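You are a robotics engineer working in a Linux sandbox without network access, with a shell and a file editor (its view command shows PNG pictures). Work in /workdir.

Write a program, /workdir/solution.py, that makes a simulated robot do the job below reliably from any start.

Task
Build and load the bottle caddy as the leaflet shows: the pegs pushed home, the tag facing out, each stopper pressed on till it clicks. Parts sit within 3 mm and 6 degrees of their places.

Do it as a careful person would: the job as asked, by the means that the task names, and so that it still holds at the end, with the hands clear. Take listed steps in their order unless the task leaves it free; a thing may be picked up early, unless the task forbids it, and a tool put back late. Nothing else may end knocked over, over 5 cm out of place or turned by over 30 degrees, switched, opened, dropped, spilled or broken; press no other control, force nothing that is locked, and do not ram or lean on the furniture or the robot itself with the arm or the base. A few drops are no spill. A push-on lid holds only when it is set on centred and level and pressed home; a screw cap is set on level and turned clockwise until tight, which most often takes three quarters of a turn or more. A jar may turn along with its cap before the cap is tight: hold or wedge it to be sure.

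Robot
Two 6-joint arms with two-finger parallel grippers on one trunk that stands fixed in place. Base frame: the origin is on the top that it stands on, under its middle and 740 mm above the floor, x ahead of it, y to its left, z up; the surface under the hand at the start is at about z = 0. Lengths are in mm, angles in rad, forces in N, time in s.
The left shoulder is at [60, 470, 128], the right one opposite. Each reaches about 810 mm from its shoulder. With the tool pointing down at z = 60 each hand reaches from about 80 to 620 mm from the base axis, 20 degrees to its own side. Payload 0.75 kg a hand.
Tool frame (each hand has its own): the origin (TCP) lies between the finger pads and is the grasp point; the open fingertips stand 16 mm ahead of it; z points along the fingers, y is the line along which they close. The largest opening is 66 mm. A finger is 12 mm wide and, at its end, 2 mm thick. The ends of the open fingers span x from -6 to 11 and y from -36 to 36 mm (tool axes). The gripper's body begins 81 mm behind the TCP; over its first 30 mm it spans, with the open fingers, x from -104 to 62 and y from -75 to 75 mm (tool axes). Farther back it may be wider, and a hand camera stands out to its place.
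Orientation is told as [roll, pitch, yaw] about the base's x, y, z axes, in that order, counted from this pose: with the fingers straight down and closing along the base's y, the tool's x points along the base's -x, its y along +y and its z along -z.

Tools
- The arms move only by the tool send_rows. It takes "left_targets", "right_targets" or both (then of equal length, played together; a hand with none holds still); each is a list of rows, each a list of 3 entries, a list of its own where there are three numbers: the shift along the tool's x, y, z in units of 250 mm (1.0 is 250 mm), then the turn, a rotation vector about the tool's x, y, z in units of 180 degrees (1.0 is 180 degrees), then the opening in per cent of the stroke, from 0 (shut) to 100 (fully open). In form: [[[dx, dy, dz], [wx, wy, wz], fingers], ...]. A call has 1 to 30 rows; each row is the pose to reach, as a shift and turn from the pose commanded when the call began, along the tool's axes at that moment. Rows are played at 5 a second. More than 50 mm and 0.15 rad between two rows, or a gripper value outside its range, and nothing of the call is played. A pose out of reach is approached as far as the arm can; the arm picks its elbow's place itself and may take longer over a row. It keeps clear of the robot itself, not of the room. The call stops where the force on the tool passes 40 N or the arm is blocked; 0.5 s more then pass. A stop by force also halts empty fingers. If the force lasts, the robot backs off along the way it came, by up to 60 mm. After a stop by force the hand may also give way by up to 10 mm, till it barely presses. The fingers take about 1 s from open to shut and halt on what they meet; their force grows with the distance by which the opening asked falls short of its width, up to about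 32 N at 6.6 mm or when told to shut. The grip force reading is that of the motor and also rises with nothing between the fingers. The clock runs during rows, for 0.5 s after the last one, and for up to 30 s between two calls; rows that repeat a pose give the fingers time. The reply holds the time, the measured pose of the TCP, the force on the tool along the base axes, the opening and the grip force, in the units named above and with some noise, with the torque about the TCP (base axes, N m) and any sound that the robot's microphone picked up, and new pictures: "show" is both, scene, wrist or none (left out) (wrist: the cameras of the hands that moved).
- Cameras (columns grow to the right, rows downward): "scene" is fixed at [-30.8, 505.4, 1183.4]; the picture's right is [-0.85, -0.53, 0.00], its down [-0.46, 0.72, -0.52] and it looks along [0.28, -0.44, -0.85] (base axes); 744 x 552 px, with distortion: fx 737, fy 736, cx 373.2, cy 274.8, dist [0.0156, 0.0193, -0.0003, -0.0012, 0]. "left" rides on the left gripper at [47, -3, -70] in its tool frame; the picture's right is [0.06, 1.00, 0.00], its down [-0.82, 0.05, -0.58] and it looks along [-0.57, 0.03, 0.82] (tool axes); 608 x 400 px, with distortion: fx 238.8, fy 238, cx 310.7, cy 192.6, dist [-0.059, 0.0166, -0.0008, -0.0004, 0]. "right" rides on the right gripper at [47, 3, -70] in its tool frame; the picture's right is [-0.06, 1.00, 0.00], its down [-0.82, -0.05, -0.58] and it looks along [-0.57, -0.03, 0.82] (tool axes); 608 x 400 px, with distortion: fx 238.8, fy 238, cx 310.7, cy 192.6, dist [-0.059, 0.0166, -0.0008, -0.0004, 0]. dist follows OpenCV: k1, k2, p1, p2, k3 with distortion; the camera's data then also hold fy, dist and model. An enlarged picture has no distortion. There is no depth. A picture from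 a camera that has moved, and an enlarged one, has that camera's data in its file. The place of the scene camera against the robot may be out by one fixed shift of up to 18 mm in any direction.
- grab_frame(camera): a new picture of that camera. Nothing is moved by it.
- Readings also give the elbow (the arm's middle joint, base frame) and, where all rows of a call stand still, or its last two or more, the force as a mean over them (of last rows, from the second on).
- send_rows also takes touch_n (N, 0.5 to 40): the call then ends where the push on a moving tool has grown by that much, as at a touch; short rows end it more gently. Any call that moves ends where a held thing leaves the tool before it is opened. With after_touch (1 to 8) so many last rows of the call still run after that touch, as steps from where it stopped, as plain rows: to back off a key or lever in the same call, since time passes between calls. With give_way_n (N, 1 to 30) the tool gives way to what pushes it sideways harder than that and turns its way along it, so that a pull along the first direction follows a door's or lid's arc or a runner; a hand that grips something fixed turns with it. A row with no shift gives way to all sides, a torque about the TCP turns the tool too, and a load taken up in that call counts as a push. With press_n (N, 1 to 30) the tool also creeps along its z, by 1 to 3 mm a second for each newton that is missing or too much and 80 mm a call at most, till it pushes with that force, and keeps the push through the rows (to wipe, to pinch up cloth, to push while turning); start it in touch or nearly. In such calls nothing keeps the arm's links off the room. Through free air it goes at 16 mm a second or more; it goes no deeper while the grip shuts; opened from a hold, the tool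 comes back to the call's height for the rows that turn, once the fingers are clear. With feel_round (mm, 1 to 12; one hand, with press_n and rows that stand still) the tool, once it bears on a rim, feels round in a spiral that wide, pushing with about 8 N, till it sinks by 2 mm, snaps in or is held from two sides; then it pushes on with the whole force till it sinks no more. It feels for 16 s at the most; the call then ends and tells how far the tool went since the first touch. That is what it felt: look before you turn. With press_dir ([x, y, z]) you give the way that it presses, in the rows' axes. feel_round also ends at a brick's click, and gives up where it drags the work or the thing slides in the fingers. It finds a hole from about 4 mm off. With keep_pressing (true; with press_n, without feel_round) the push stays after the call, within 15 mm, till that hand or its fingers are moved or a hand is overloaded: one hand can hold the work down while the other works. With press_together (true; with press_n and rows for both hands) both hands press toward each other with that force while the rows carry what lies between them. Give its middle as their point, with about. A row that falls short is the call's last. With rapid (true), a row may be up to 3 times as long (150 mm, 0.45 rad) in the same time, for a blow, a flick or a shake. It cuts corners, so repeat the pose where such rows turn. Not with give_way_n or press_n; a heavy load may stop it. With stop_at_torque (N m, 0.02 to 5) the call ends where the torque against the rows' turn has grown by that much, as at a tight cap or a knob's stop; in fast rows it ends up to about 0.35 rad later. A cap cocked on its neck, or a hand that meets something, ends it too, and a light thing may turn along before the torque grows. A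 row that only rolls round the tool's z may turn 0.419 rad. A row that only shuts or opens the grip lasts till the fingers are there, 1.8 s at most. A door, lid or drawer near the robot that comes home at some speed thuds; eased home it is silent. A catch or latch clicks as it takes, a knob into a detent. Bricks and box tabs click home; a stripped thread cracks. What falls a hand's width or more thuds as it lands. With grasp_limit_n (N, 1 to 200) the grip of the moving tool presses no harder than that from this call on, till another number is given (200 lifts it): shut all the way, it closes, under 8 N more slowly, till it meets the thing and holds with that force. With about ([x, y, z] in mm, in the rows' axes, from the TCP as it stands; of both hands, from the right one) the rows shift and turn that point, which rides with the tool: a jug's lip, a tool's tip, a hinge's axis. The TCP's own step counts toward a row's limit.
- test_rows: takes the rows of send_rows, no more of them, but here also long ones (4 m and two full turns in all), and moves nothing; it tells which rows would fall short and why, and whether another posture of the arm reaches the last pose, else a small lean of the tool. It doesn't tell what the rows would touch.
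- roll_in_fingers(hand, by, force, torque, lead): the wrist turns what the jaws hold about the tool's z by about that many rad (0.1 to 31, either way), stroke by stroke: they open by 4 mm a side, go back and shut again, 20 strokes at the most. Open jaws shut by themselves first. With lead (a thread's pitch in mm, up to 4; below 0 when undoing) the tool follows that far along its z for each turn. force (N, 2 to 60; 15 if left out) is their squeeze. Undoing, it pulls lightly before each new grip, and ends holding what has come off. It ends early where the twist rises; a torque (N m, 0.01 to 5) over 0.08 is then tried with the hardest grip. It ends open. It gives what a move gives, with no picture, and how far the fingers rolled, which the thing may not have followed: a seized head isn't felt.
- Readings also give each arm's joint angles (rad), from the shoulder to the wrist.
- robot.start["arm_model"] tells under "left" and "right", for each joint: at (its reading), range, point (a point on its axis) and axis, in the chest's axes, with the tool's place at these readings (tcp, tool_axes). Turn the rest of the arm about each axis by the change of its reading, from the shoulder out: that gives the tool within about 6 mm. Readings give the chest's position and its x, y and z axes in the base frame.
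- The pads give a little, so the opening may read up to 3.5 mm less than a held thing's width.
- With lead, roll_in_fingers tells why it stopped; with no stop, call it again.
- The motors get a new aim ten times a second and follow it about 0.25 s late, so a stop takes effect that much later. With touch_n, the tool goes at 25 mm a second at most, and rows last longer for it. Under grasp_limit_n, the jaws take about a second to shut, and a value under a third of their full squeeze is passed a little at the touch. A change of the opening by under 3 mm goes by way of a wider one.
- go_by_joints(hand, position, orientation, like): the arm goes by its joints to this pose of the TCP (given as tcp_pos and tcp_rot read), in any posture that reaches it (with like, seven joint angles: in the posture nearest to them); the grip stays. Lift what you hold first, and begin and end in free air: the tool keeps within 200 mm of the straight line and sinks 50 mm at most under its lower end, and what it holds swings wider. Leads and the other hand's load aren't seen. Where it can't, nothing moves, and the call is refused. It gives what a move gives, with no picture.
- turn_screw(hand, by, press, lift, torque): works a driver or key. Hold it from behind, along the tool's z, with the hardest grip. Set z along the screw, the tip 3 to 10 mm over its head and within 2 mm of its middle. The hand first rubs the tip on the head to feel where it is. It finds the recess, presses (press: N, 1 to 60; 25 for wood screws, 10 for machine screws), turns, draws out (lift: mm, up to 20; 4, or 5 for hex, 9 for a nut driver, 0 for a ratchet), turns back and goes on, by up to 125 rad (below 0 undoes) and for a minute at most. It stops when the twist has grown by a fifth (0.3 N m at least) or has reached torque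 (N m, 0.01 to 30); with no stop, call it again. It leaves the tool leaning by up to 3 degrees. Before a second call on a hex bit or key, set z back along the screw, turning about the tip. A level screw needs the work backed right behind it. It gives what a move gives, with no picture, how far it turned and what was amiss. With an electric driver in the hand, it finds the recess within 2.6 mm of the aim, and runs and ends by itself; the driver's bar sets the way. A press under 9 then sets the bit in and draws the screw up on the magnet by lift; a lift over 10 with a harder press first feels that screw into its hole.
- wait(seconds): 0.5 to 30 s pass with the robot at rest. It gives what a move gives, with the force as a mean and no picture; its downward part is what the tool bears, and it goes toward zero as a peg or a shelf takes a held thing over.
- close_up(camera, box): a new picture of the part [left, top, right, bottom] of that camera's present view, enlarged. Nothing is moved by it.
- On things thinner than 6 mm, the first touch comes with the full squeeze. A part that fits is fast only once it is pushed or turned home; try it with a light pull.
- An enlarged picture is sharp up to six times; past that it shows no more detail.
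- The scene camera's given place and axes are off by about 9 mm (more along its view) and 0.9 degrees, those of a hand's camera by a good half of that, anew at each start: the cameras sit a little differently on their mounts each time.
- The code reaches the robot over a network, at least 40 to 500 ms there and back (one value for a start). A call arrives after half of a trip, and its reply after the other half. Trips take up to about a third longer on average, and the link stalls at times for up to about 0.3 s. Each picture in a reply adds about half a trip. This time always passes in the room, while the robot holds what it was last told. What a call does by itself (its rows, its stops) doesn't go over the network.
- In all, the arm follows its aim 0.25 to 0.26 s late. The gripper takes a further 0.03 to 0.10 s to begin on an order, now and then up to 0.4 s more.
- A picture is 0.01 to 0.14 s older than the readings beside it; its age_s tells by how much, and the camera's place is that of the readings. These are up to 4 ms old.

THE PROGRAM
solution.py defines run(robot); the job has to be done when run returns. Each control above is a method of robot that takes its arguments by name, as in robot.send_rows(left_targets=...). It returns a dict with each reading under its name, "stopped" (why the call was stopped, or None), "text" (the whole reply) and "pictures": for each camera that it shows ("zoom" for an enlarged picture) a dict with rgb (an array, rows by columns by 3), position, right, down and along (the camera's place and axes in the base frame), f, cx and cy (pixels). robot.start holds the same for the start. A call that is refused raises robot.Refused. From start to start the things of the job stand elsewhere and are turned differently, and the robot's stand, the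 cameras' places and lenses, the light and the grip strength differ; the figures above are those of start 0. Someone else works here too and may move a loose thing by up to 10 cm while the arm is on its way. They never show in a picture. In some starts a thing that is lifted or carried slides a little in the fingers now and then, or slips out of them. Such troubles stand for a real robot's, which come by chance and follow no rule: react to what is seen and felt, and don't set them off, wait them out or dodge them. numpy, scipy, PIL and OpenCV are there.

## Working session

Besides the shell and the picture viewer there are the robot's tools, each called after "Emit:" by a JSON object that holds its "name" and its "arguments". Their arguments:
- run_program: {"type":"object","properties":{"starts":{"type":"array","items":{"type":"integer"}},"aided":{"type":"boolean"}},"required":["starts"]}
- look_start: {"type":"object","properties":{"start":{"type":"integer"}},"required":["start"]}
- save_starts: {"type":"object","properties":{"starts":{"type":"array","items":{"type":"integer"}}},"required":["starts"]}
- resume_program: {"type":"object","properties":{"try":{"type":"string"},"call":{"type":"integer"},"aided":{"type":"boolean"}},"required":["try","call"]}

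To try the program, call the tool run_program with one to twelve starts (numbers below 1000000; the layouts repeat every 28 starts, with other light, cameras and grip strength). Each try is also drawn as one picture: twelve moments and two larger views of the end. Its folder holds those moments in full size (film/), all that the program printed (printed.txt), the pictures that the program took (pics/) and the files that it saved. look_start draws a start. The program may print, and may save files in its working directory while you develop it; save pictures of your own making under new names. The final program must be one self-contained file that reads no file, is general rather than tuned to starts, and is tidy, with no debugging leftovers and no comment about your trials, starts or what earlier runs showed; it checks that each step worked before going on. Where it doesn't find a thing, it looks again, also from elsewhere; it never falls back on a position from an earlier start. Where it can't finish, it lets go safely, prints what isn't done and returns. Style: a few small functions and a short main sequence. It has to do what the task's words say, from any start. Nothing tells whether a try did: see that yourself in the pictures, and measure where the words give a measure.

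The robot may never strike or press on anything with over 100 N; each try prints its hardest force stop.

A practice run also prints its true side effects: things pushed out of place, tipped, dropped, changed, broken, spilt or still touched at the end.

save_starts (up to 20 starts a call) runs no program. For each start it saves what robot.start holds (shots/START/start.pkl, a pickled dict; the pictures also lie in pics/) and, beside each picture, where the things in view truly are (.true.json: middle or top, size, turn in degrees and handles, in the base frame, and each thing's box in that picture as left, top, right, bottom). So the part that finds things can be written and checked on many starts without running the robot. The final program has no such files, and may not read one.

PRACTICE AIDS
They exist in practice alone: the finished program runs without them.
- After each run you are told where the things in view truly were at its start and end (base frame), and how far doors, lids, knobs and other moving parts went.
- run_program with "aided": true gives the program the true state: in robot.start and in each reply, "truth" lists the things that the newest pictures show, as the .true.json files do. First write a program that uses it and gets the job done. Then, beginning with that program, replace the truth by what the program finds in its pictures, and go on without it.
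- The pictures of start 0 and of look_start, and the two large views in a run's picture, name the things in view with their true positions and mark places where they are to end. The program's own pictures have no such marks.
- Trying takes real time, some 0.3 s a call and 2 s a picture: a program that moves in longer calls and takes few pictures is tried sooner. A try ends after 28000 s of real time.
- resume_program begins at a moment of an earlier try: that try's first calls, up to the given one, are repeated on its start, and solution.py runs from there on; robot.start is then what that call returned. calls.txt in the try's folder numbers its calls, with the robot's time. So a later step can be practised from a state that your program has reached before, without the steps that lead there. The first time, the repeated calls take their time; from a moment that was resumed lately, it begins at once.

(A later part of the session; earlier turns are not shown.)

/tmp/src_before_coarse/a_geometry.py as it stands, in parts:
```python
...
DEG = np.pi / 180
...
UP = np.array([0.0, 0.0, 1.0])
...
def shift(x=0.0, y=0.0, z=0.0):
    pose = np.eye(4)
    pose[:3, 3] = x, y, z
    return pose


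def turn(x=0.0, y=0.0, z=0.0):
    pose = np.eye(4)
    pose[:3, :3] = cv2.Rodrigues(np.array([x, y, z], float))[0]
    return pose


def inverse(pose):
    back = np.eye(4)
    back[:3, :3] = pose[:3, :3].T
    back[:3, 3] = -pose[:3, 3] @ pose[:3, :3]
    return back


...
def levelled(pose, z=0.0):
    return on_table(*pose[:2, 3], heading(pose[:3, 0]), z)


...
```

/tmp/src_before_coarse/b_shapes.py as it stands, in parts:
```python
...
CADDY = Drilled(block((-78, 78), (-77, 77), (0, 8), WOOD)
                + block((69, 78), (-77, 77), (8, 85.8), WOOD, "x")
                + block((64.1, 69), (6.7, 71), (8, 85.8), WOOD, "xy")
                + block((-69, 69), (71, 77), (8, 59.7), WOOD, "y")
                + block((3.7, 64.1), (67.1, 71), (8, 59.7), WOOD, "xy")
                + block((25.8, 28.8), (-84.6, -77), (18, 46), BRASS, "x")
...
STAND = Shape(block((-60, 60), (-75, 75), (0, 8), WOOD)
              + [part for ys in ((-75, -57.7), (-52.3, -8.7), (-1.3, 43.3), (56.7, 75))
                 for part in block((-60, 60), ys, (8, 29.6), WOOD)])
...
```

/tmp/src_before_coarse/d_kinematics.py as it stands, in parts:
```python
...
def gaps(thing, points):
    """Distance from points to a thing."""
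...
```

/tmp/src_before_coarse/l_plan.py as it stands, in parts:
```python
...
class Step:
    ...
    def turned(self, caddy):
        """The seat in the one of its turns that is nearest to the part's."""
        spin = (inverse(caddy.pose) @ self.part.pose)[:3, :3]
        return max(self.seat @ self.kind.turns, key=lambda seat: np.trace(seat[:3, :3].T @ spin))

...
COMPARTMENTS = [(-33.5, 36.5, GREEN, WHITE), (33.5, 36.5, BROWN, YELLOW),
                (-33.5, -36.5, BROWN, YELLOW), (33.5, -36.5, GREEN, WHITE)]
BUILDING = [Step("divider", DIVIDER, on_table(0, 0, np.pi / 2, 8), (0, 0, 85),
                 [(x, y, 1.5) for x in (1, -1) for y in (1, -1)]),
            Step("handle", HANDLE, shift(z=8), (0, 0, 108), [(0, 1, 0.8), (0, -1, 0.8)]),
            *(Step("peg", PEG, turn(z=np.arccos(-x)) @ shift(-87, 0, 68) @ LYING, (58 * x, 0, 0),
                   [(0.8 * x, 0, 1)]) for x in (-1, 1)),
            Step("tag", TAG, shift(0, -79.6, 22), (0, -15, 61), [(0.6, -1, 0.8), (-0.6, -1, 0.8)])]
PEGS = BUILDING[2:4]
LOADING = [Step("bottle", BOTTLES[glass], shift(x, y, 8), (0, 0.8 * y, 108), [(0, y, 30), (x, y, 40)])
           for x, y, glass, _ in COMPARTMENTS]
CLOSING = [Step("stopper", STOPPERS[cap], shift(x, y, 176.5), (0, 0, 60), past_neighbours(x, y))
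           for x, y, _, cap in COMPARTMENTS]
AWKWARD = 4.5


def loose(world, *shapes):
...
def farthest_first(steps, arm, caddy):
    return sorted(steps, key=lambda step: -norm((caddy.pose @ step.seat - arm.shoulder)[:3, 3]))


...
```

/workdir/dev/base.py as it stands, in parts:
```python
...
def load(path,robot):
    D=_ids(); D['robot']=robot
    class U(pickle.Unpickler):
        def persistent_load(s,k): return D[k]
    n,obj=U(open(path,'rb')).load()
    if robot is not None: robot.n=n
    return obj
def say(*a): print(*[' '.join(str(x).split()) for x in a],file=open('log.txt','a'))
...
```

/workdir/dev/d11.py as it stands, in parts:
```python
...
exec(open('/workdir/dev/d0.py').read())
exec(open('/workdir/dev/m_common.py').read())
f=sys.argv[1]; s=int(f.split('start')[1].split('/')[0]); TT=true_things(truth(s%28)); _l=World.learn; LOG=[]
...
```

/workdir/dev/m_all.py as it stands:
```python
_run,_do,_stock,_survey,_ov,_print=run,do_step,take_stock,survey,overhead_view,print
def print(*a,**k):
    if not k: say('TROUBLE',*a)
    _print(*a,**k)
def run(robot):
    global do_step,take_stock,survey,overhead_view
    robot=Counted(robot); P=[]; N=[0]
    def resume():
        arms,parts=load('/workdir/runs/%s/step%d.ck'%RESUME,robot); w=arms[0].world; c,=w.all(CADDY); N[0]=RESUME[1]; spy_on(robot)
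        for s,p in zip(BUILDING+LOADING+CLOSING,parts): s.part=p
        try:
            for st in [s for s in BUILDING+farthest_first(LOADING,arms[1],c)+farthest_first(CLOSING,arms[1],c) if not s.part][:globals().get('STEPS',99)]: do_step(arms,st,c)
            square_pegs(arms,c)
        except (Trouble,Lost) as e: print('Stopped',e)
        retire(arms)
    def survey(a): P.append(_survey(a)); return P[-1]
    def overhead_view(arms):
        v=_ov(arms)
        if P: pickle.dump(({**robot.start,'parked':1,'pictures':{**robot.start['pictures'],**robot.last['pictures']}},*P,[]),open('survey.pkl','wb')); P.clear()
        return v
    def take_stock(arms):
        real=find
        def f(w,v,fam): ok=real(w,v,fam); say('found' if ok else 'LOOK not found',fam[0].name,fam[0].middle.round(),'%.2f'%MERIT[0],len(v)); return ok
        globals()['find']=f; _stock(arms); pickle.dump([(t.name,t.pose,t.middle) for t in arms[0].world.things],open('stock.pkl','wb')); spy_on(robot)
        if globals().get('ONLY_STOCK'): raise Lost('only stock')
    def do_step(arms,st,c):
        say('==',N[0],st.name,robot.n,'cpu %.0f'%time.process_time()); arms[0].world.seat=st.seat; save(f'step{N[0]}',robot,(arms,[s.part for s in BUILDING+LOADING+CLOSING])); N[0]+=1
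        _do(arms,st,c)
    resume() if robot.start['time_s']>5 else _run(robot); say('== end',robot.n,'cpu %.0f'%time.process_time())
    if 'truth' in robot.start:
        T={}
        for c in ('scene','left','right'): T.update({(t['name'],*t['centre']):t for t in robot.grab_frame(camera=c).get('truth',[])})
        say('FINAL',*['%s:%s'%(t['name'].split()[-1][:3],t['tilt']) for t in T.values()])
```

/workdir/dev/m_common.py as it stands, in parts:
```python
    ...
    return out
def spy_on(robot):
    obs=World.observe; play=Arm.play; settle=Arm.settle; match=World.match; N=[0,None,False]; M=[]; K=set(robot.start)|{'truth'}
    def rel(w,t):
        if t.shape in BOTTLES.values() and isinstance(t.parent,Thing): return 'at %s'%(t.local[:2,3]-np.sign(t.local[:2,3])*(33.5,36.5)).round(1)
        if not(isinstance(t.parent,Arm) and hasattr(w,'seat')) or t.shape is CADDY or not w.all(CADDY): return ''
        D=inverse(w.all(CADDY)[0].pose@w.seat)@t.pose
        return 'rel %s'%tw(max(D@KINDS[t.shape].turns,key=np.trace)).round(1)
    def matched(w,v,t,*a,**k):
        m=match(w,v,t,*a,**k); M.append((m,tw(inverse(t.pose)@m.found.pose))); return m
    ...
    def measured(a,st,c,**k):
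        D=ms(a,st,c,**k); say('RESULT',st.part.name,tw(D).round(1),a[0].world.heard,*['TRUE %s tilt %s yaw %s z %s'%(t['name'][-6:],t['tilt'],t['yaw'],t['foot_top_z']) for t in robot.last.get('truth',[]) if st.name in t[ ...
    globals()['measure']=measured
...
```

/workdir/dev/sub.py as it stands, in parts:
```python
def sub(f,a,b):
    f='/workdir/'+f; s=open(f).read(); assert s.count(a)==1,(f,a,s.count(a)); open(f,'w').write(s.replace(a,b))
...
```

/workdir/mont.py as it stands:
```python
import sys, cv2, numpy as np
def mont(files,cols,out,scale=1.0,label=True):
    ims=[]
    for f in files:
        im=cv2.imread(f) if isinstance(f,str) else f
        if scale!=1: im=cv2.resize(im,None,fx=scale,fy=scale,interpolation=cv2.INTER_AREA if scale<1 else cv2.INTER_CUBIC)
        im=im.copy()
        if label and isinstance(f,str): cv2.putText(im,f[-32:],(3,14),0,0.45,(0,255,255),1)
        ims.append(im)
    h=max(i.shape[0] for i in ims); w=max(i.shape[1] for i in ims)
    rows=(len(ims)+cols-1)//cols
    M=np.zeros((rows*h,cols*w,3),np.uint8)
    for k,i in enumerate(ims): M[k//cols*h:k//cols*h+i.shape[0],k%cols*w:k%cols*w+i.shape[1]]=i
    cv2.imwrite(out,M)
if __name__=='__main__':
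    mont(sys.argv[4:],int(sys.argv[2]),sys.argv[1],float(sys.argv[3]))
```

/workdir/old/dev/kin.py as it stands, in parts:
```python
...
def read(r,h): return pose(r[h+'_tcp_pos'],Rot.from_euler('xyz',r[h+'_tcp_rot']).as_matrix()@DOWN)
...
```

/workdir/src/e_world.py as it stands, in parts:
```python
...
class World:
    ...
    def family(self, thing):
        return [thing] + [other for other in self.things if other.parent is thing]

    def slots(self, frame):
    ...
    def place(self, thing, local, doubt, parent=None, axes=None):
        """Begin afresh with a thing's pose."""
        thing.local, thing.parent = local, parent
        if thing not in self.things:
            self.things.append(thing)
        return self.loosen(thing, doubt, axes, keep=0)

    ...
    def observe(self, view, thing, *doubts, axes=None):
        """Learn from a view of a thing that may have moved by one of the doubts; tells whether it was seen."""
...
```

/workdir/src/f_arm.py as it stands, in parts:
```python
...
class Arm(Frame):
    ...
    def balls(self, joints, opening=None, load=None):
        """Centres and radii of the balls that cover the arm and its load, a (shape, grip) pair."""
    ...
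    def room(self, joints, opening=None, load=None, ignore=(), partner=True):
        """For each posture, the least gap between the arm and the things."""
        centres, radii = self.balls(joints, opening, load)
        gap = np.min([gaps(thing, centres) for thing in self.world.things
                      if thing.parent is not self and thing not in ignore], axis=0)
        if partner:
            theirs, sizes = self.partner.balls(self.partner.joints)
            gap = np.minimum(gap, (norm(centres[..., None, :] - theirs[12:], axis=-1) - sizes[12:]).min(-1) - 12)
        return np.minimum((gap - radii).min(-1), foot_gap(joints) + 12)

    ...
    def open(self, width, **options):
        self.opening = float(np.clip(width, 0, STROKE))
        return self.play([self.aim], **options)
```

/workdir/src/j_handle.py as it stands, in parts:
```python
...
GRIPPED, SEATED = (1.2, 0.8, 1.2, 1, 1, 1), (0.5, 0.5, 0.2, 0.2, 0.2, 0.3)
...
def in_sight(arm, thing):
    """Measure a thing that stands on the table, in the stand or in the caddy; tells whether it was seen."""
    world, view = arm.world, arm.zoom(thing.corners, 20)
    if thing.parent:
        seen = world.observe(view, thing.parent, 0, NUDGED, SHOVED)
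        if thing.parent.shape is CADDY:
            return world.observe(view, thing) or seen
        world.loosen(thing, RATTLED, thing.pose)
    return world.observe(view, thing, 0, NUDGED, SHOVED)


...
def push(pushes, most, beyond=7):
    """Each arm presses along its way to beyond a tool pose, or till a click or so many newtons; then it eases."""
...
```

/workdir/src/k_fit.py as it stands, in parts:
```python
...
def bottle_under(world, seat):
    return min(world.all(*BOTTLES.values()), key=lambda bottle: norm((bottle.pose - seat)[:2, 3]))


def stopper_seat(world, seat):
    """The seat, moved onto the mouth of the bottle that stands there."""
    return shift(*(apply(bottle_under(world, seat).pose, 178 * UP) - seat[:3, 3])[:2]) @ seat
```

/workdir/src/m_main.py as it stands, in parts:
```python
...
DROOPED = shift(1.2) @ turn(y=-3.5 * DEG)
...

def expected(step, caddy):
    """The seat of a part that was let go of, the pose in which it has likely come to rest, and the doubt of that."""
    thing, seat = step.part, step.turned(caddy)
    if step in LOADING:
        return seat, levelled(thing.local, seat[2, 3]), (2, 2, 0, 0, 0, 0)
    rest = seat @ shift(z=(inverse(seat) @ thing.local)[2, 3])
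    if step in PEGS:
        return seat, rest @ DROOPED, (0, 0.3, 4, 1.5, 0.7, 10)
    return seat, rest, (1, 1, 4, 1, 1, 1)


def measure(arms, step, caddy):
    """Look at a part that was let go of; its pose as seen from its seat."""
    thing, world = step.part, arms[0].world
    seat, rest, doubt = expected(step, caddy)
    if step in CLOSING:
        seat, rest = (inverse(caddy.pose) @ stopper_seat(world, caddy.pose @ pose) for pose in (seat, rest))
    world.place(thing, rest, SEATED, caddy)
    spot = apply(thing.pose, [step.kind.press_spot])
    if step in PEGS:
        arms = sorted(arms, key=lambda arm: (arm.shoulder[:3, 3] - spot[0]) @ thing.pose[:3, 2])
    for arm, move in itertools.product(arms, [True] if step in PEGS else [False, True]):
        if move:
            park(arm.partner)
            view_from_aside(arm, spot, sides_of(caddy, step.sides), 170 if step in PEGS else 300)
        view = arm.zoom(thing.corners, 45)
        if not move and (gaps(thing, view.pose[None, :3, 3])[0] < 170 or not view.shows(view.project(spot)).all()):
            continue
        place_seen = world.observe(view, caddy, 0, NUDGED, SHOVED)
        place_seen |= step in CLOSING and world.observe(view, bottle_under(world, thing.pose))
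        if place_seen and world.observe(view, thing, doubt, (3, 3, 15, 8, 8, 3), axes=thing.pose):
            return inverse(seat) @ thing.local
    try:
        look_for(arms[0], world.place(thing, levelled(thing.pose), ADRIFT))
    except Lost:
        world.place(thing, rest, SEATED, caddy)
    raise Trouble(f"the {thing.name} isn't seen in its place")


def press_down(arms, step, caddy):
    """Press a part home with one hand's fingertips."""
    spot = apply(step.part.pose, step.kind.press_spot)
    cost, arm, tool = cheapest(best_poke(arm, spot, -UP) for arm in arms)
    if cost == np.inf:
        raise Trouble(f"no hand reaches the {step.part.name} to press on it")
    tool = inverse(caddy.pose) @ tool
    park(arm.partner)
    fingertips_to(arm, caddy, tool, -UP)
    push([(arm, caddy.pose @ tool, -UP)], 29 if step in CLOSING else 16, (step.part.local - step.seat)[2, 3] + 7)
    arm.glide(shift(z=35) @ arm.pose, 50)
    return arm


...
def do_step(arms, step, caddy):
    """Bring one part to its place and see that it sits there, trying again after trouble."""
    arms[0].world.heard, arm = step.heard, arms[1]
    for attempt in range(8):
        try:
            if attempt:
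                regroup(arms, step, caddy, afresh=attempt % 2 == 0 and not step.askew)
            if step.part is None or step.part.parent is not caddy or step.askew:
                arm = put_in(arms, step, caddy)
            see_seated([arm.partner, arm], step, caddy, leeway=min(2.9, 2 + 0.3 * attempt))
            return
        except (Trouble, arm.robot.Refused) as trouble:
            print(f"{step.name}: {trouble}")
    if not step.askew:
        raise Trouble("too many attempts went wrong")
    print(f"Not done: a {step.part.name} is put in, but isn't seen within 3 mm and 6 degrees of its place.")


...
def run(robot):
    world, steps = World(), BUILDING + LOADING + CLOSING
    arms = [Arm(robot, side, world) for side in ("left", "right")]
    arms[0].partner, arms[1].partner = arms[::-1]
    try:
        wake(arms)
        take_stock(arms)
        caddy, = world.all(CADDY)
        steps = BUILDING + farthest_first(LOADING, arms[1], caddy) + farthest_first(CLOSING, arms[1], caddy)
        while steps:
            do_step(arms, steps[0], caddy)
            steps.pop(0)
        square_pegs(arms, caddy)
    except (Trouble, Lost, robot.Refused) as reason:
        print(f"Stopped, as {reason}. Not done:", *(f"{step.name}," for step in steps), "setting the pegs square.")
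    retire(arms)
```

```bash
cd /workdir && cat src/h_find.py; sed -n 1,113p src/a_geometry.py
```

```text
# ---------------------------------------------------------------- finding things by their colours

TINTS = np.array([[(-25, -12, -5), (14, 12, 5)], [(-20, 42, -20), (35, 95, -4)], [(-50, 68, -45), (5, 150, -16)],
                  [(-48, 38, -3), (5, 90, 10)], [(-48, 17, -6), (-5, 38, 3)], [(-40, 35, 13), (20, 120, 60)],
                  [(-18, 43, -60), (35, 140, -14)], [(-7, 17, -10), (40, 53, 2)], [(-48, 38, -3), (-8, 85, 10)],
                  [(-48, 20, -50), (-5, 45, -7)], [(-32, 48, -20), (30, 100, -4)]]) / 100
ROOM_COLOURS = [colour for colour in range(len(COLOURS)) if colour not in BOTTLES]
WAYS = np.array([(turn(z=2.4 * k) @ turn(y=np.arccos(1 - (k + 0.5) / 60)))[:3, 2] for k in range(120)])
LYING = turn(y=np.pi / 2)
TURNED = np.array([turn(z=2.4 * k) for k in range(60)])
RESTS = {PEG: TURNED @ shift(z=9) @ LYING, LEAFLET_FOOT: [turn(z=yaw * DEG) for yaw in range(-102, -77, 4)],
         **dict.fromkeys(STOPPERS.values(), TURNED @ (20 * [np.eye(4), shift(z=28) @ DOWN, shift(z=14) @ LYING]))}
SLOTS = {HANDLE: shift(0, 50, 8), DIVIDER: shift(0, -5, 8), TAG: shift(0, -55, 8)}
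SPOTTED = (5, 5, 0.2, 0.1, 0.1, 6)


def within_table(spots, margin=0):
    return (abs(spots[..., 0] - 305) < 375 - margin) & (abs(spots[..., 1]) < 600 - margin)


def covered(view, pixels):
    blank = np.zeros_like(view.free)
    return cv2.fillConvexPoly(blank, cv2.convexHull(pixels.astype(np.int32)), 1) if len(pixels) else blank


def colour_votes(view):
    """How each pixel speaks for a thing that would show each colour there; the table's blue is the standard."""
    tints = tint(view.soft)
    spots = view.at_height(np.dstack(np.indices(view.free.shape)[::-1]), 0)
    near = within_table(spots) & (view.free > 0)
    table = tints[near] if near.any() else tints[0]
    tints = (tints - np.median(table[table[:, 1] <= np.percentile(table[:, 1], 35)], axis=0))[:, :, None]
    fits = ((tints > TINTS[:, 0]) & (tints < TINTS[:, 1])).all(3)
    blue = np.argwhere(ndimage.binary_opening(fits[..., TABLE] & near, iterations=3))
    votes = fits.astype(np.int8) * 2 - fits[..., TABLE, None] - ~ndimage.maximum_filter(fits, (5, 5, 1))
    votes[..., TABLE] = -4 * ~fits[..., TABLE]
    votes[..., ROOM_COLOURS] *= (covered(view, blue[:, ::-1]) | within_table(spots, 100))[..., None] > 0
    return votes * (view.free[..., None] > 0)


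def unexplained(view, known):
    """A view's colour votes without those that known things account for."""
    if view.votes is None:
        view.votes = colour_votes(view)
    votes = view.votes.copy()
    for thing in known:
        points = apply(thing.pose, thing.shape.edges(np.zeros(3))[0])
        pixels = view.project(points[apply(inverse(view.pose), points)[:, 2] > 20])
        rows, columns = np.nonzero(cv2.dilate(covered(view, pixels), np.ones((5, 5))))
        own = (view.votes[rows, columns][:, thing.shape.colours] > 0).any(1) | (thing.shape is LEAFLET)
        votes[rows[own], columns[own]] = votes[rows, columns, TABLE] = 0
        votes[rows, columns] += votes[rows, columns] == -1
    return votes


class Sketch:
    """A thing with what is on it, as points of its colours and of the table round it, seen from all sides."""

    def __init__(self, family):
        corners = apply(inverse(family[0].pose), np.concatenate([thing.corners for thing in family]))
        self.middle, self.sizes = (corners.min(0) + corners.max(0)) / 2, np.ptp(corners, axis=0)
        self.power = 1 if family[0].shape is LEAFLET_FOOT else 3
        self.points, self.colours = (np.array(column) for column in zip(*(self.from_side(family, way) for way in WAYS)))

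    def from_side(self, family, way):
        across, pose, cell = unit(np.cross(way, UP)), family[0].pose, norm(self.sizes) / 30 + 0.2
        grid = (np.indices((37, 37)).reshape(2, -1).T - 18) * cell
        eye, rays = self.middle + 500 * way, grid @ [across, np.cross(way, across)] - 500 * way
        depth, colours = cast_things(family, apply(pose, eye), rays @ pose[:3, :3].T)
        off, nearest = ndimage.distance_transform_edt(np.isinf(depth).reshape(37, 37), return_indices=True)
        points = eye + rays * depth.reshape(37, 37)[tuple(nearest)].reshape(-1, 1)
        shares = np.isfinite(depth) / np.sqrt(np.bincount(colours)[colours])
        picks = np.r_[np.searchsorted(np.cumsum(shares), np.linspace(0.004, 0.996, 120) * shares.sum()),
                      CHANCE.choice(np.flatnonzero(abs(off - 1.6 - 3 / cell) < 0.7), 40)]
        return points[picks], colours[picks]

    def scores(self, view, votes, poses):
        """For each pose, the mean vote of the pixels that the points fall on."""
        seen = inverse(view.pose) @ poses
        spin, origin = seen[:, :3, :3], seen[:, None, :3, 3]
        sides = ((-origin @ spin - self.middle)[:, 0] @ WAYS.T).argmax(1)
        local = self.points[sides] @ np.swapaxes(spin, 1, 2) + origin
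        pixels = view.centre + 0.5 + view.f * local[..., :2] / np.maximum(local[..., 2:], 1e-3)
        pixels = np.clip(pixels, 0, np.array(view.free.shape[::-1]) - 1).astype(int)
        return votes[pixels[..., 1], pixels[..., 0], self.colours[sides]].sum(1) / 240

    def climb(self, polls, poses):
        """The pose near one of these that suits the views' votes best, and how well it does."""
        for scale in (1, 0.8, 0.6, 0.4, 0.3, 0.15, 0):
            merits = sum(np.maximum(self.scores(view, votes, poses), -0.4) ** self.power for view, votes in polls)
            poses = np.resize(poses[np.argsort(-merits)[:20]], (300, 4, 4))
            steps = CHANCE.normal(size=(len(poses), 3)) * scale * (np.arange(len(poses)) > 0)[:, None]
            middles = poses[:, :2, :3] @ self.middle + poses[:, :2, 3] + steps[:, :2] * np.median(self.sizes) / 7
            spins = Rotation.from_rotvec(steps[:, 2:] * min(0.16, 25 / norm(self.sizes)) * UP)
            poses[:, :3, :3] = spins.as_matrix() @ poses[:, :3, :3]
            poses[:, :2, 3] = middles - poses[:, :2, :3] @ self.middle
        return poses[0], merits.max()

    def seeds(self, view, votes, rests, known):
        """Poses on the table, not behind known things, that put the thing over pixels of its colours."""
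        pixels = [np.argwhere(votes[..., colour] > 0)[:, ::-1] for colour in np.unique(self.colours)]
        pixels = np.concatenate([CHANCE.permutation(found)[:400] for found in pixels])
        spots = view.at_height(pixels, CHANCE.uniform(0, 2 * apply(rests[0], self.middle)[2], (len(pixels), 1)))
        spots = spots[within_table(spots) & (view.cast(pixels, known)[0] > apply(inverse(view.pose), spots)[:, 2] + 15)]
        return np.array([shift(*(spot - apply(rest, self.middle))[:2]) @ rest
                         for spot, rest in zip(spots, itertools.cycle(rests))])


def confirm(world, sightings, family, pose):
    """Enter a thing at a pose and measure it, unless it is a loose part whose outline none of the views shows there."""
    thing, former, things = family[0], family[0].local, world.things
    world.things = things + [part for part in family if part not in things]
    world.place(thing, pose, SPOTTED)
    for view, from_camera, score in sightings:
        ray = unit(inverse(from_camera)[:3, 3])
        across = np.pad(np.eye(3) - np.outer(ray, ray), (0, 3))
        world.learn(view, thing, view.recalled().pose @ from_camera, (score > 0.5) * across / 7 ** 2)
    seen = [world.observe(view.recalled(), part) for view, _, score in sightings if score > 0.2 for part in family]
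    if thing.shape in KINDS and not any(seen):
        thing.local, world.things = former, things
        return False
    return True


def find(world, views, family):
    """Look in the views for a thing with what is on it, and enter it in the world; tells whether it was found."""
    thing, sketch = family[0], Sketch(family)
    known = [other for other in world.things if other not in (world.room, *family)]
    polls = [(view, unexplained(view.recalled(), known)) for view in views]
    seeds = [sketch.seeds(view, votes, RESTS.get(thing.shape, TURNED), known) for view, votes in polls]
    guesses = [sketch.climb([poll], poses)[0] for poll, poses in zip(polls, seeds) if len(poses)]
    for _ in range(3):
        pose, merit = sketch.climb(polls, np.array(guesses)) if guesses else (None, 0)
        if merit < 0.25:
            break
        poses, merits = zip(*(sketch.climb([poll], pose[None]) for poll in polls))
        scores = np.maximum(merits, 0) ** (1 / sketch.power)
        sightings = [(views[k], inverse(views[k].pose) @ poses[k], scores[k]) for k in np.argsort(-scores)]
        if confirm(world, sightings, family, pose):
            return True
        guesses = [guess for guess in guesses if norm((guess - pose)[:2, 3]) > 50]
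    return False


def kit(world):
    """The things to look for, the large ones first, each with what is on it."""
    stand, foot = Thing("stand", STAND, np.eye(4)), Thing("leaflet", LEAFLET_FOOT, np.eye(4))
    boards = [world.loosen(Thing(name, shape, SLOTS[shape], stand), (1.5, 0.7, 0.2, 1.5, 0.2, 0.5))
              for name, shape in (("handle", HANDLE), ("divider", DIVIDER), ("tag", TAG))]
    large = [("caddy", CADDY)] + 2 * [("green bottle", BOTTLES[GREEN]), ("brown bottle", BOTTLES[BROWN])]
    small = ([("block", STRIP)] + 2 * [("peg", PEG)]
             + 2 * [("white stopper", STOPPERS[WHITE])] + 2 * [("yellow stopper", STOPPERS[YELLOW])])
    large, small = ([[Thing(name, shape, np.eye(4))] for name, shape in things] for things in (large, small))
    return [[stand] + boards, *large, [foot, Thing("leaflet", LEAFLET, turn(x=-28 * DEG), foot)], *small]


def face_holder(world, views, caddy, former):
    """Of the caddy's four turns, take the one that best suits its outline and the brass of the tag's holder."""
    def merit(pose):
        caddy.local, total = pose, 5 * pose[:3, 0] @ former[:3, 0]
        for view in views:
            pixels = view.recalled().project(apply(pose, CADDY.points[CADDY.points[:, 1] < -78]))
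            pixels = np.round(pixels[view.shows(pixels)]).astype(int)
            columns, rows = pixels[view.cast(pixels, world.things)[1] == BRASS].T
            total += ((view.votes[rows, columns, BRASS] > 0) - 0.05).sum() + 30 * world.match(view, caddy).share
        return total

    world.place(caddy, max([caddy.local @ turn(z=k * np.pi / 2) for k in range(4)], key=merit), SPOTTED)


def overhead_view(arms):
    """A picture of the fixed camera, without what the arms hide."""
    world, view = arms[0].world, View(arms[0].robot.grab_frame(camera="scene")["pictures"]["scene"])
    view.camera = world.overhead = world.overhead or world.loosen(Frame(view.told), (12, 12, 18, 1, 1, 1))
    for arm in arms:
        arm.mask(view.recalled())
    return view


def search(arms, views, family, tries=6):
    """Find a thing, looking again where the views so far show least, and first near where it was."""
    world, thing, former = arms[0].world, family[0], family[0].pose
    for attempt in range(tries + 1):
        found = find(world, views, family)
        if found and thing.shape is CADDY:
            face_holder(world, views, thing, former)
        for arm in arms:
            arm.note(arm.reply)
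        if found or attempt == tries:
            return found
        spots = CHANCE.uniform((0, -540, 5), (610, 540, 5), (600, 3))
        others = [other for other in world.things if other not in (world.room, *family)]
        spots = spots[np.min([gaps(other, spots) for other in others], axis=0) > 12]
        seen = norm(spots - former[:3, 3], axis=1) / 60 * (thing in world.things)
        for view in views:
            rays = spots - view.pose[:3, 3]
            in_sight = view.shows(view.project(spots)) & (cast_things(others, view.pose[:3, 3], rays)[0] > 1)
            seen += in_sight * 2 * view.f / norm(rays, axis=1)
        arm = min(arms, key=lambda arm: norm(arm.shoulder[:3, 3] - spots[seen.argmin()]))
        with suppress(Trouble):
            park(arm.partner)
            view_from_aside(arm, spots[seen.argmin(), None], [UP], 420, 0.8)
        views.append(arm.view(arm.robot.grab_frame(camera=arm.side)["pictures"][arm.side]))


def look_for(arm, thing):
    """Find a thing that isn't where it was."""
    arms, thing = [arm, arm.partner], thing.parent or thing
    views = [overhead_view(arms), arm.view(arm.robot.grab_frame(camera=arm.side)["pictures"][arm.side])]
    if not search(arms, views, arm.world.family(thing)):
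        raise Lost(f"the {thing.name} can't be found")


def check_table(arms):
    """Look for each thing in whose place the fixed camera sees the bare table."""
    world, view = arms[0].world, overhead_view(arms)
    bare = colour_votes(view)[..., RED] == -2
    for thing in world.all(CADDY, STAND, STRIP, PEG, *BOTTLES.values(), *STOPPERS.values()):
        points = apply(thing.pose, thing.shape.edges(np.zeros(3))[0])
        pixels = view.project(points - 4 * unit(points - thing.middle))
        columns, rows = np.round(pixels[view.shows(pixels)]).astype(int).T
        if thing.parent is None and bare[rows, columns].sum() > (0.6 if thing.shape is PEG else 0.3) * len(points):
            look_for(min(arms, key=lambda arm: norm(arm.pose[:3, 3] - thing.middle)), thing)


def take_stock(arms):
    """Look the table over, find everything on it, and learn the errors of arms and cameras on the way."""
    world, views = arms[0].world, []
    for arm in arms:
        pictures = survey(arm)
        arm.find_fingers(pictures)
        views += [arm.view(picture) for picture in pictures]
        arm.note(arm.reply)
    views.append(overhead_view(arms))
    families = kit(world)
    doubts = world.cover.copy()
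    for family in families:
        needed = family[0].shape not in (STRIP, LEAFLET_FOOT)
        if not search(arms, views, family, 8 if needed else 1) and needed:
            raise Lost(f"a {family[0].name} can't be found")
    world.cover = np.pad(doubts, (0, len(world.cover) - len(doubts)))
    things = [thing for family in families for thing in family if thing in world.things]
    for thing in things:
        world.loosen(thing, 0 if thing.parent else SPOTTED)
    for view, thing in itertools.product(views[3:] + views[:3], things):
        world.observe(view.recalled(), thing)
    for arm in arms:
        arm.note(arm.reply)
    world.room.local = shift(max(640, *(thing.corners[:, 0].max() + 50 * (thing.shape in KINDS) for thing in things)))
"""Builds and loads the bottle caddy: divider, handle, two pegs, tag, four bottles and four stoppers.

The parts are found by their colours and measured by fitting their shapes to the edges in the pictures. One Kalman
filter holds their poses together with the errors of the arms and cameras. For each step the hand and grip are chosen
by reach and clearance; one hand fits the part while the other watches or holds the caddy, and the part is then
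measured in its seat before the next step begins. Lengths are in mm.
"""
import itertools
import re
from contextlib import contextmanager, suppress
from functools import partial

import cv2
import numpy as np
from scipy import ndimage
from scipy.spatial.transform import Rotation

cv2.setNumThreads(1)
DEG = np.pi / 180
DOWN = np.diag([-1.0, 1.0, -1.0, 1.0])
UP = np.array([0.0, 0.0, 1.0])
CHANCE = np.random.default_rng(0)
norm = np.linalg.norm


class Trouble(Exception):
    """A step did not work out."""


class Lost(Exception):
    """A thing that the job needs is gone."""


def cheapest(options):
    """Of tuples that begin with a cost, the one with the least."""
    return min(options, key=lambda option: option[0], default=(np.inf,))


# ---------------------------------------------------------------- poses (4 x 4, mm)

def shift(x=0.0, y=0.0, z=0.0):
    pose = np.eye(4)
    pose[:3, 3] = x, y, z
    return pose


def turn(x=0.0, y=0.0, z=0.0):
    pose = np.eye(4)
    pose[:3, :3] = cv2.Rodrigues(np.array([x, y, z], float))[0]
    return pose


def inverse(pose):
    back = np.eye(4)
    back[:3, :3] = pose[:3, :3].T
    back[:3, 3] = -pose[:3, 3] @ pose[:3, :3]
    return back


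def apply(pose, points):
    return np.asarray(points, float) @ pose[:3, :3].T + pose[:3, 3]


def from_twist(twist):
    return shift(*twist[:3]) @ turn(*twist[3:])


def to_twist(pose):
    return np.r_[pose[:3, 3], Rotation.from_matrix(pose[:3, :3]).as_rotvec()]


def adjoint(pose):
    """Carries a twist from the pose's own frame to the frame that it is given in."""
    spin = pose[:3, :3]
    return np.block([[spin, np.cross(pose[:3, 3], spin.T).T], [np.zeros((3, 3)), spin]])


def unit(vectors):
    return vectors / np.maximum(norm(vectors, axis=-1, keepdims=True), 1e-9)


def heading(vector):
    return np.arctan2(vector[1], vector[0])


def on_table(x, y, yaw=0.0, z=0.0):
    return shift(x, y, z) @ turn(z=yaw)


def levelled(pose, z=0.0):
    return on_table(*pose[:2, 3], heading(pose[:3, 0]), z)


class Frame:
    """A pose, given in a parent frame or on the table."""

    def __init__(self, local, parent=None):
        self.local, self.parent = local, parent

    @property
    def pose(self):
        return self.local if self.parent is None else self.parent.pose @ self.local

    def effects(self):
        return adjoint(self.pose)

    def correct(self, error):
        self.local = self.local @ from_twist(error)

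    def spread(self, doubt, axes=None):
        """Columns of own twists for a doubt in mm and degrees along the axes (level ones if left out)."""
        axes = shift(*self.pose[:3, 3]) if axes is None else axes
        return adjoint(inverse(self.pose) @ axes) * doubt * np.repeat([1, DEG], 3)
```

```bash
cd /workdir && for d in runs/035*; do echo "$d"; awk '/bottle.* at \[/{at=$0; sub(/.* at /,"",at)} /^LET_GO.*stopper/{f=1; a=at; next} f&&/ F /{r=$0; sub(/.*rel /,"",r); printf "   at %s -> %s\n", a, r; f=0}' $d/log.txt; done | head -70; grep -n "truth" dev/base.py | head
```

```text
runs/035_start257
   at [0.6 0.8] -> [-1.4 1.2 -0.2 0.3 0.5 0.4]
   at [-2.1 -2. ] -> [-2.3 -0.7 0.1 -0. 0.1 0. ]
   at [0.8 0.2] -> [-0.8 0.3 -1.6 0.2 0.2 0.1]
   at [ 0.6 -0.1] -> [ 0.5 1.7 -0.8 0.1 0.5 0.3]
runs/035_start258
   at [-1.5 -1. ] -> [-1.8 0.3 -4.6 0.2 0.2 0.2]
   at [-0.3 -2. ] -> [-1.7 -2.6 -0.9 -0.5 -0.1 0.1]
   at [-0.1 -0.5] -> [-3.3 -0.6 -0.8 -0.4 0.3 0.2]
   at [-0.4 0. ] -> [-1.6 -1.9 -2.2 -0.4 -0.1 -0. ]
runs/035_start265
   at [ 1.4 -1. ] -> [ 2.3 -1.9 0.5 -0.1 -0.7 0.4]
   at [-0.3 -0. ] -> [-1.5 1.6 0.1 0.4 0.4 -0.3]
   at [0.2 0.5] -> [ 250.8 -98.5 -164.1 4.8 89.8 -4.4]
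   at [2.5 0.9] -> [ 3.5 0.1 0.3 0.2 -0.5 0.3]
   at [ 0.1 -0.2] -> [ 1.1 0.7 0.1 0.6 -0.1 0.1]
runs/035_start266
   at [-0.3 0.1] -> [-1.4 -0.2 -0.4 -0.1 0.8 0.5]
   at [-1.1 0.6] -> [ 0.3 1.2 -0.1 0. 0.2 -0.1]
   at [ 1.6 -1.4] -> [-0.7 -0.9 -1. -0.3 0.5 0.2]
   at [0.7 1.1] -> [ 1.1 -0.5 -0.6 -0.2 0.1 0.1]
runs/035_start267
   at [-0.7 1.5] -> [-1.9 1. -1. -0.4 0.5 -0.2]
   at [-0.8 -0.7] -> [-0.2 0.1 0.5 0.1 0.5 0.2]
   at [1.1 1. ] -> [-1.2 0.6 -0. -0.5 0.3 -0.3]
   at [ 0. -0.9] -> [-1.5 1.8 0.2 0.2 0.2 -0.1]
runs/035_start268
   at [1.5 0.3] -> [ 0.5 0.3 -0.1 0.3 0.4 0. ]
   at [-0.5 -0. ] -> [ 1.5 -1.7 -0.1 -0.1 -0.2 0.6]
   at [0.3 1.2] -> [ 2.1 0.9 -0.4 0.3 0.1 0.2]
   at [ 0.1 -0.5] -> [-1.5 0.5 0.1 -0. 0.7 0.1]
runs/035_start269
   at [-0.1 0.6] -> [-1.2 1.2 -1.7 0.7 -0. -0. ]
   at [-0.4 -0.7] -> [ 0.4 -1.6 0.6 0.2 -1. -0.4]
   at [0.8 0.9] -> [ 1.8 0.2 0.5 0.3 -0.6 0.4]
   at [-1. 0.5] -> [-0. 1.4 -1.2 0.5 -0.7 -0.5]
runs/035_start271
   at [0.6 1. ] -> [ 2.4 0.5 0.6 0.4 -0.3 0.1]
   at [0.3 0.3] -> [-1.2 -0.6 0.6 0.3 0.5 -0.3]
   at [-1.2 0.1] -> [-0.4 0.3 0.1 0.2 0.1 0.1]
   at [-0.1 0.8] -> [ 0.9 1.6 -0. 0.3 -0.4 0.3]
runs/035_start272
   at [ 0.1 -0.1] -> [ 0.2 -0. 0.1 0.3 0. -0.4]
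   at [ 0.8 -0.4] -> [ 1.1 -1.3 -0.1 -0.1 0.2 0. ]
   at [-0.5 0.8] -> [ 1.7 -0.5 0.6 -0.1 -0.2 0.1]
   at [0.4 0.3] -> [1.4 1.5 0.4 0.4 0. 0.5]
runs/035_start273
   at [-0.4 -0.9] -> [-1.5 -1.8 0.1 -0.3 0.3 0.1]
   at [0. 0.4] -> [ 0.3 -0.5 0.2 0.2 -0.1 0.2]
   at [-0.4 0.8] -> [ 0.1 1.2 -0.3 0.2 -0.1 0.4]
   at [-0.2 0.8] -> [ -29.5 -220.4 -163.3 89.8 -2. -1.7]
   at [-0.1 -0.9] -> [ 0.1 0.4 -0.5 0.1 -0.3 0. ]
runs/035_start274
   at [ 2.4 -0.1] -> [ 3.7 -1.6 -0.3 -0.5 -0.1 0.1]
   at [ 0.7 -1.6] -> [ 0.3 -0.7 -0.7 0.1 0.4 -0.1]
   at [-0.9 -0.2] -> [-2.6 0.5 -0.2 0.2 0.2 0.1]
   at [-0.9 1.4] -> [-0.8 2.8 -0.2 0.4 0. 0. ]
runs/035_start275
   at [-0.3 -0.8] -> [-0.2 2.3 0.2 0.2 0.4 0.3]
   at [-0.6 0.4] -> [-1.9 -1. -0.3 -0. -0.1 -0. ]
   at [0.8 0.7] -> [-0.5 -0.3 0.5 -0. 0.4 -0.2]
   at [-0. 0.4] -> [-0.7 1.3 1. 0.4 0.5 0. ]
13:def truth(s):
```

```bash
cd /workdir && cp -r src /tmp/src_before_round2 && python3 - <<'E'
exec(open('dev/sub.py').read())
sub('src/e_world.py','''        return [thing] + [other for other in self.things if other.parent is thing]
''','''        """A thing and all that it bears."""
        return [thing] + [each for other in self.things if other.parent is thing for each in self.family(other)]
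''')
sub('src/f_arm.py','''        centres, radii = self.balls(joints, opening, load)
        gap = np.min([gaps(thing, centres) for thing in self.world.things
                      if thing.parent is not self and thing not in ignore], axis=0)
''','''        centres, radii = self.balls(joints, opening, load)
        ignore = (*ignore, *self.world.family(self))
        gap = np.min([gaps(thing, centres) for thing in self.world.things if thing not in ignore], axis=0)
''')
sub('src/h_find.py','''    arms, thing = [arm, arm.partner], thing.parent or thing
''','''    arms = [arm, arm.partner]
    while thing.parent:
        thing = thing.parent
''')
sub('src/j_handle.py','''        if thing.parent.shape is CADDY:''','''        if thing.parent.shape is not STAND:''')
sub('src/m_main.py','''def expected(step, caddy):
    """The seat of a part that was let go of, the pose in which it has likely come to rest, and the doubt of that."""
    thing, seat = step.part, step.turned(caddy)
    if step in LOADING:
        return seat, levelled(thing.local, seat[2, 3]), (2, 2, 0, 0, 0, 0)
    rest = seat @ shift(z=(inverse(seat) @ thing.local)[2, 3])
    if step in PEGS:
        return seat, rest @ DROOPED, (0, 0.3, 4, 1.5, 0.7, 10)
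    return seat, rest, (1, 1, 4, 1, 1, 1)
''','''def expected(world, step, caddy):
    """What bears a part that was let go of, its seat on that, how it has likely come to rest, and the doubt of that."""
    seat, local = step.turned(caddy), inverse(caddy.pose) @ step.part.pose
    rest = seat @ shift(z=(inverse(seat) @ local)[2, 3])
    if step in LOADING:
        return caddy, seat, levelled(local, seat[2, 3]), (2, 2, 0, 0, 0, 0)
    if step in PEGS:
        return caddy, seat, rest @ DROOPED, (0, 0.3, 4, 1.5, 0.7, 10)
    if step in CLOSING:
        bottle = bottle_under(world, caddy.pose @ seat)
        seat, rest = (inverse(bottle.pose) @ stopper_seat(world, caddy.pose @ pose) for pose in (seat, rest))
        return bottle, seat, rest, (1, 1, 4, 1, 1, 1)
    return caddy, seat, rest, (1, 1, 4, 1, 1, 1)
''')
sub('src/m_main.py','''    seat, rest, doubt = expected(step, caddy)
    if step in CLOSING:
        seat, rest = (inverse(caddy.pose) @ stopper_seat(world, caddy.pose @ pose) for pose in (seat, rest))
    world.place(thing, rest, SEATED, caddy)
''','''    bearer, seat, rest, doubt = expected(world, step, caddy)
    world.place(thing, rest, SEATED, bearer)
''')
sub('src/m_main.py','''world.observe(view, bottle_under(world, thing.pose))''','''world.observe(view, bearer, (1.5, 1.5, 0, 0, 0, 0))''')
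sub('src/m_main.py','''    except Lost:
        world.place(thing, rest, SEATED, caddy)''','''    except Lost:
        world.place(thing, rest, SEATED, bearer)''')
sub('src/m_main.py','''    push([(arm, caddy.pose @ tool, -UP)], 29 if step in CLOSING else 16, (step.part.local - step.seat)[2, 3] + 7)
''','''    too_high = (step.part.pose - caddy.pose @ step.seat)[2, 3]
    push([(arm, caddy.pose @ tool, -UP)], 29 if step in CLOSING else 16, too_high + 7)
''')
sub('src/m_main.py','''            if step.part is None or step.part.parent is not caddy or step.askew:''','''            if step.askew or step.part not in arm.world.family(caddy):''')
E
grep -n "look_for(" src/*.py; grep -n "def look_for" -A10 src/h_find.py
```

```text
src/h_find.py:208:def look_for(arm, thing):
src/h_find.py:227:            look_for(min(arms, key=lambda arm: norm(arm.pose[:3, 3] - thing.middle)), thing)
src/j_handle.py:31:        look_for(arm, thing)
src/m_main.py:109:        look_for(arms[0], world.place(thing, levelled(thing.pose), ADRIFT))
src/m_main.py:181:        look_for(arm, thing)
208:def look_for(arm, thing):
209-    """Find a thing that isn't where it was."""
210-    arms = [arm, arm.partner]
211-    while thing.parent:
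212-        thing = thing.parent
213-    views = [overhead_view(arms), arm.view(arm.robot.grab_frame(camera=arm.side)["pictures"][arm.side])]
214-    if not search(arms, views, arm.world.family(thing)):
215-        raise Lost(f"the {thing.name} can't be found")
216-
217-
218-def check_table(arms):
```

```bash
cd /workdir && grep -h "^TROUBLE" runs/02[5679]*/log.txt runs/03[05]*/log.txt | sed 's/white\|yellow\|green\|brown//' | sort | uniq -c | sort -rn | head -40; grep -h "^RESULT.*stopper" runs/03[05]*/log.txt | sed 's/.*stopper \[//; s/\].*//' | python3 -c "
import sys,numpy as np
A=np.array([l.split() for l in sys.stdin],float); print(len(A)); print(np.percentile(A[:,2],[0,5,50,95,100]), np.percentile(np.hypot(A[:,3],A[:,4]),[50,90,95,99,100]))"; grep -c PRESS_DOWN runs/03[05]*/log.txt | grep -v ':0'
```

```text
     24 TROUBLE peg: the peg doesn't sit right
     18 TROUBLE bottle: the  bottle doesn't sit right
     13 TROUBLE stopper: the  stopper was not where it had been
     11 TROUBLE peg: the peg was not where it had been
     10 TROUBLE final the fingers missed the peg
      8 TROUBLE stopper: no hand can bring the part to its place
      8 TROUBLE final no grip
      5 TROUBLE peg: the peg isn't seen at the caddy
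      5 TROUBLE handle: the left arm can't reach there
      4 TROUBLE peg: no hand reaches the peg
      4 TROUBLE peg: no hand can grip the peg to set it right
      3 TROUBLE peg: the left arm can't reach there
      2 TROUBLE divider: the divider has slipped out
      2 TROUBLE bottle: the right arm finds no free way
      2 TROUBLE bottle: the  bottle was not where it had been
      2 TROUBLE bottle: the  bottle isn't seen at the caddy
      1 TROUBLE stopper: the  stopper isn't seen in its place
      1 TROUBLE peg: the robot refused a move: row 1 steps farther than a row can; nothing moved
      1 TROUBLE peg: the peg isn't seen in its place
      1 TROUBLE peg: the peg doesn't find its hole
      1 TROUBLE handle: the handle was not where it had been
      1 TROUBLE handle: the handle has slipped out
      1 TROUBLE bottle: the right arm was held up on its way: stopped in row 25 (right hand): the held thing left the tool; the commanded pose is now the measured one
      1 TROUBLE bottle: the left arm finds no free way
      1 TROUBLE bottle: the caddy was not where it had been
      1 TROUBLE Stopped, as too many attempts went wrong. Not done: stopper, stopper.
      1 TROUBLE Stopped, as too many attempts went wrong. Not done: peg, tag, bottle, bottle, bottle, bottle, stopper, stopper, stopper, stopper.
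      1 TROUBLE Stopped, as too many attempts went wrong. Not done: peg, peg, tag, bottle, bottle, bottle, bottle, stopper, stopper, stopper, stopper.
      1 TROUBLE Not done: a peg is put in, but isn't seen within 3 mm and 6 degrees of its place.
96
[-1.9  -1.25 -0.7   0.    0.3 ] [0.72801099 1.11803399 1.27464342 1.36178164 1.39283883]
runs/030_start256/log.txt:1
```

```bash
cd /workdir && python3 - <<'E'
exec(open('dev/sub.py').read())
sub('src/l_plan.py','''           for x, y, _, cap in COMPARTMENTS]
''','''           for x, y, _, cap in COMPARTMENTS]
for loading, closing in zip(LOADING, CLOSING):
    loading.heard = closing.heard  # a stopper may pop out while its bottle is set right
''')
sub('src/m_main.py','''        steps = BUILDING + farthest_first(LOADING, arms[1], caddy) + farthest_first(CLOSING, arms[1], caddy)
''','''        filling = farthest_first(LOADING, arms[1], caddy) + farthest_first(CLOSING, arms[1], caddy)
        steps = BUILDING + 2 * filling  # pressing a stopper on may shift its bottle: a second round sees to that
''')
sub('src/m_main.py','''        print(f"Stopped, as {reason}. Not done:", *(f"{step.name}," for step in steps), "setting the pegs square.")
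''','''        left = ", ".join(step.name for step in dict.fromkeys(steps + PEGS))
        print(f"Stopped, as {reason}. Not done or not checked: {left}.")
''')
sub('dev/m_common.py','''*['TRUE %s tilt %s yaw %s z %s'%(t['name'][-6:],t['tilt'],t['yaw'],t['foot_top_z']) for t''','''*['TRUE %s tilt %s yaw %s z %s %s'%(t['name'][-6:],t['tilt'],t['yaw'],t['foot_top_z'],true_off(t,robot.last['truth'])) for t''')
sub('dev/m_common.py','''def spy_on(robot):''','''def true_off(t,T):
    C=[c for c in T if c['name'].endswith('caddy')]
    if not C or not t['name'].endswith(('bottle','stopper')): return ''
    R=turn(z=C[0]['yaw']*DEG)[:2,:2]; cs=[np.array(C[0]['centre'][:2])+R@(0,3.8)]+[c['centre'][:2] for c in T if c['name'].endswith(('divider','board'))]
    b=(np.array(t['centre'][:2])-np.mean(cs,axis=0))@R; return 'off%s'%(b-np.sign(b)*(33.5,36.5)).round(1).tolist()
def spy_on(robot):''')
sub('dev/m_all.py','''        say('FINAL',*['%s:%s'%(t['name'].split()[-1][:3],t['tilt']) for t in T.values()])
''','''        say('FINAL',*['%s:%s'%(t['name'].split()[-1][:3],t['tilt']) for t in T.values()])
        say('ENDOFF',*[true_off(t,list(T.values())) for t in T.values() if t['name'].endswith('bottle')],*[t['foot_top_z'][1] for t in T.values() if t['name'].endswith('stopper')])
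''')
sub('dev/m_all.py','''        _do(arms,st,c)
''','''        again=st.part is not None; _do(arms,st,c)
        if again and st in LOADING[:2] and globals().get('FORCE'): say('FORCED'); st.askew=True; _do(arms,st,c)
''')
E
python3 -c "
import json,glob
f=sorted(glob.glob('/workdir/shots/0/pics/*scene*.true.json'))[0]; d=json.load(open(f)); d=d if isinstance(d,list) else d.get('things',d)
for t in d: print({k:t[k] for k in ('name','centre','yaw') if k in t})" | head -20
grep -n "class Counted" -A14 dev/base.py; echo "FORCE=1" > dev/m_force.py; ./build.sh dev/m_common.py dev/m_all.py dev/m_force.py; awk 'length>120' src/*; python3 dev/unused.py; cat dev/t6.py
```

```text
{'name': 'bottle caddy', 'centre': [303.0, 1.0, 43.0], 'yaw': 67.0}
{'name': 'cross divider', 'centre': [339.0, 215.0, 41.0], 'yaw': 2.0}
{'name': 'handle board', 'centre': [394.0, 217.0, 92.0], 'yaw': -88.0}
{'name': 'chalk tag', 'centre': [290.0, 214.0, 39.0], 'yaw': -88.0}
{'name': 'locking peg', 'centre': [485.0, 135.0, 9.0], 'yaw': -25.0}
{'name': 'locking peg', 'centre': [486.0, 227.0, 9.0], 'yaw': -27.0}
{'name': 'small brown bottle', 'centre': [310.0, -170.0, 89.0], 'yaw': 133.0}
{'name': 'small brown bottle', 'centre': [554.0, -291.0, 89.0], 'yaw': 74.0}
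{'name': 'small green bottle', 'centre': [358.0, -320.0, 89.0], 'yaw': 9.0}
{'name': 'small green bottle', 'centre': [457.0, -133.0, 89.0], 'yaw': 166.0}
{'name': 'yellow stopper', 'centre': [402.0, -494.0, 14.0], 'yaw': 35.0}
{'name': 'yellow stopper', 'centre': [292.0, -271.0, 14.0], 'yaw': 45.0}
{'name': 'white stopper', 'centre': [387.0, -250.0, 14.0], 'yaw': -138.0}
{'name': 'white stopper', 'centre': [141.0, -87.0, 14.0], 'yaw': 58.0}
{'name': 'slotted board stand', 'centre': [344.0, 215.0, 15.0], 'yaw': -88.0}
{'name': 'leaflet', 'centre': [638.0, 9.0, 133.0], 'yaw': -91.0}
58:class Counted:
59-    def __init__(s,r,n=0): s.r=r; s.n=n; s.start=r.start; s.Refused=r.Refused; s.last=r.start
60-    def __getattr__(s,k):
61-        f=getattr(s.r,k)
62-        def g(**a):
63-            s.n+=1; s.last=f(**a); return s.last
64-        return g
65-def _ids():
66-    G=globals(); D={k:v for k,v in G.items() if isinstance(v,(Shape,Thing)) and k.isupper() or isinstance(v,type) and v.__module__==Shape.__module__ or type(v)==type(_ids) and v.__module__==Shape.__module__}
67-    D.update({f'B{k}':v for k,v in BOTTLES.items()}); D.update({f'S{k}':v for k,v in STOPPERS.items()}); return D
68-def save(name,robot,obj):
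69-    D={id(v):k for k,v in _ids().items()}; D[id(robot)]='robot'
70-    class P(pickle.Pickler):
71-        def persistent_id(s,o): return D.get(id(o))
72-    with open(f'{name}.ck','wb') as f: P(f).dump((robot.n,obj))
unused ['run', '_']
undefined {'refusal', 'trouble', 'reason'}
long slot_in 53
long insert_peg 47
spread ['axes']
finger_edges ['others']
long route 32
# end states: is each peg reachable, and if not, does a shift of the loaded caddy help?
exec(open('/workdir/dev/base.py').read())
for d in sorted(glob.glob('/workdir/runs/02[4-9]_*')+glob.glob('/workdir/runs/03*')):
    if not os.path.exists(d+'/step12.ck'): continue
    try: arms,parts=load(d+'/step12.ck',None)
    except Exception as e: continue
    w=arms[0].world; c,=w.all(CADDY)
    for s,p in zip(BUILDING+LOADING+CLOSING,parts): s.part=p
    for s in CLOSING:
        if s.part is None: s.part=loose(w,s.shape)[0]; w.place(s.part,s.seat,SEATED,c)
    for a in arms: a.failed_takes=[]
    for s in PEGS: w.place(s.part,s.seat@DROOPED,SEATED,c)
    each=lambda:[min(s.kind.taking(a,s.part,s.part.pose,s.costs).min() for a in arms) for s in PEGS]
    e=each()
    if max(e)>6:
        t0=time.time(); r=best_shift(arms,c,lambda:sum(each())/2); print(d[-12:],c.middle.round(),round(heading(c.pose[:3,0])/DEG),np.round(e,1),'shift',r[0],*([r[1].side,r[2][:3,3].round(),r[2][:3,2].round(2),r[4]/[1,1,DEG]] if len(r)>1 else []),'%.0fs'%(time.time()-t0))
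        s=PEGS[int(np.argmax(e))]
        for a in arms:
            T=s.part.pose@s.kind.grips[np.isfinite(s.costs)]; J=a.postures(T); k=joint_room(J).argmax()
            print('   ',a.side,joint_room(J).round(2),'\n       ',a.room(J,35,ignore=[s.part],partner=False).round(0),'\n       ',joint_room(a.postures(T@shift(z=-70))).round(2)) if joint_room(J).max()>-0.1 else 0
```

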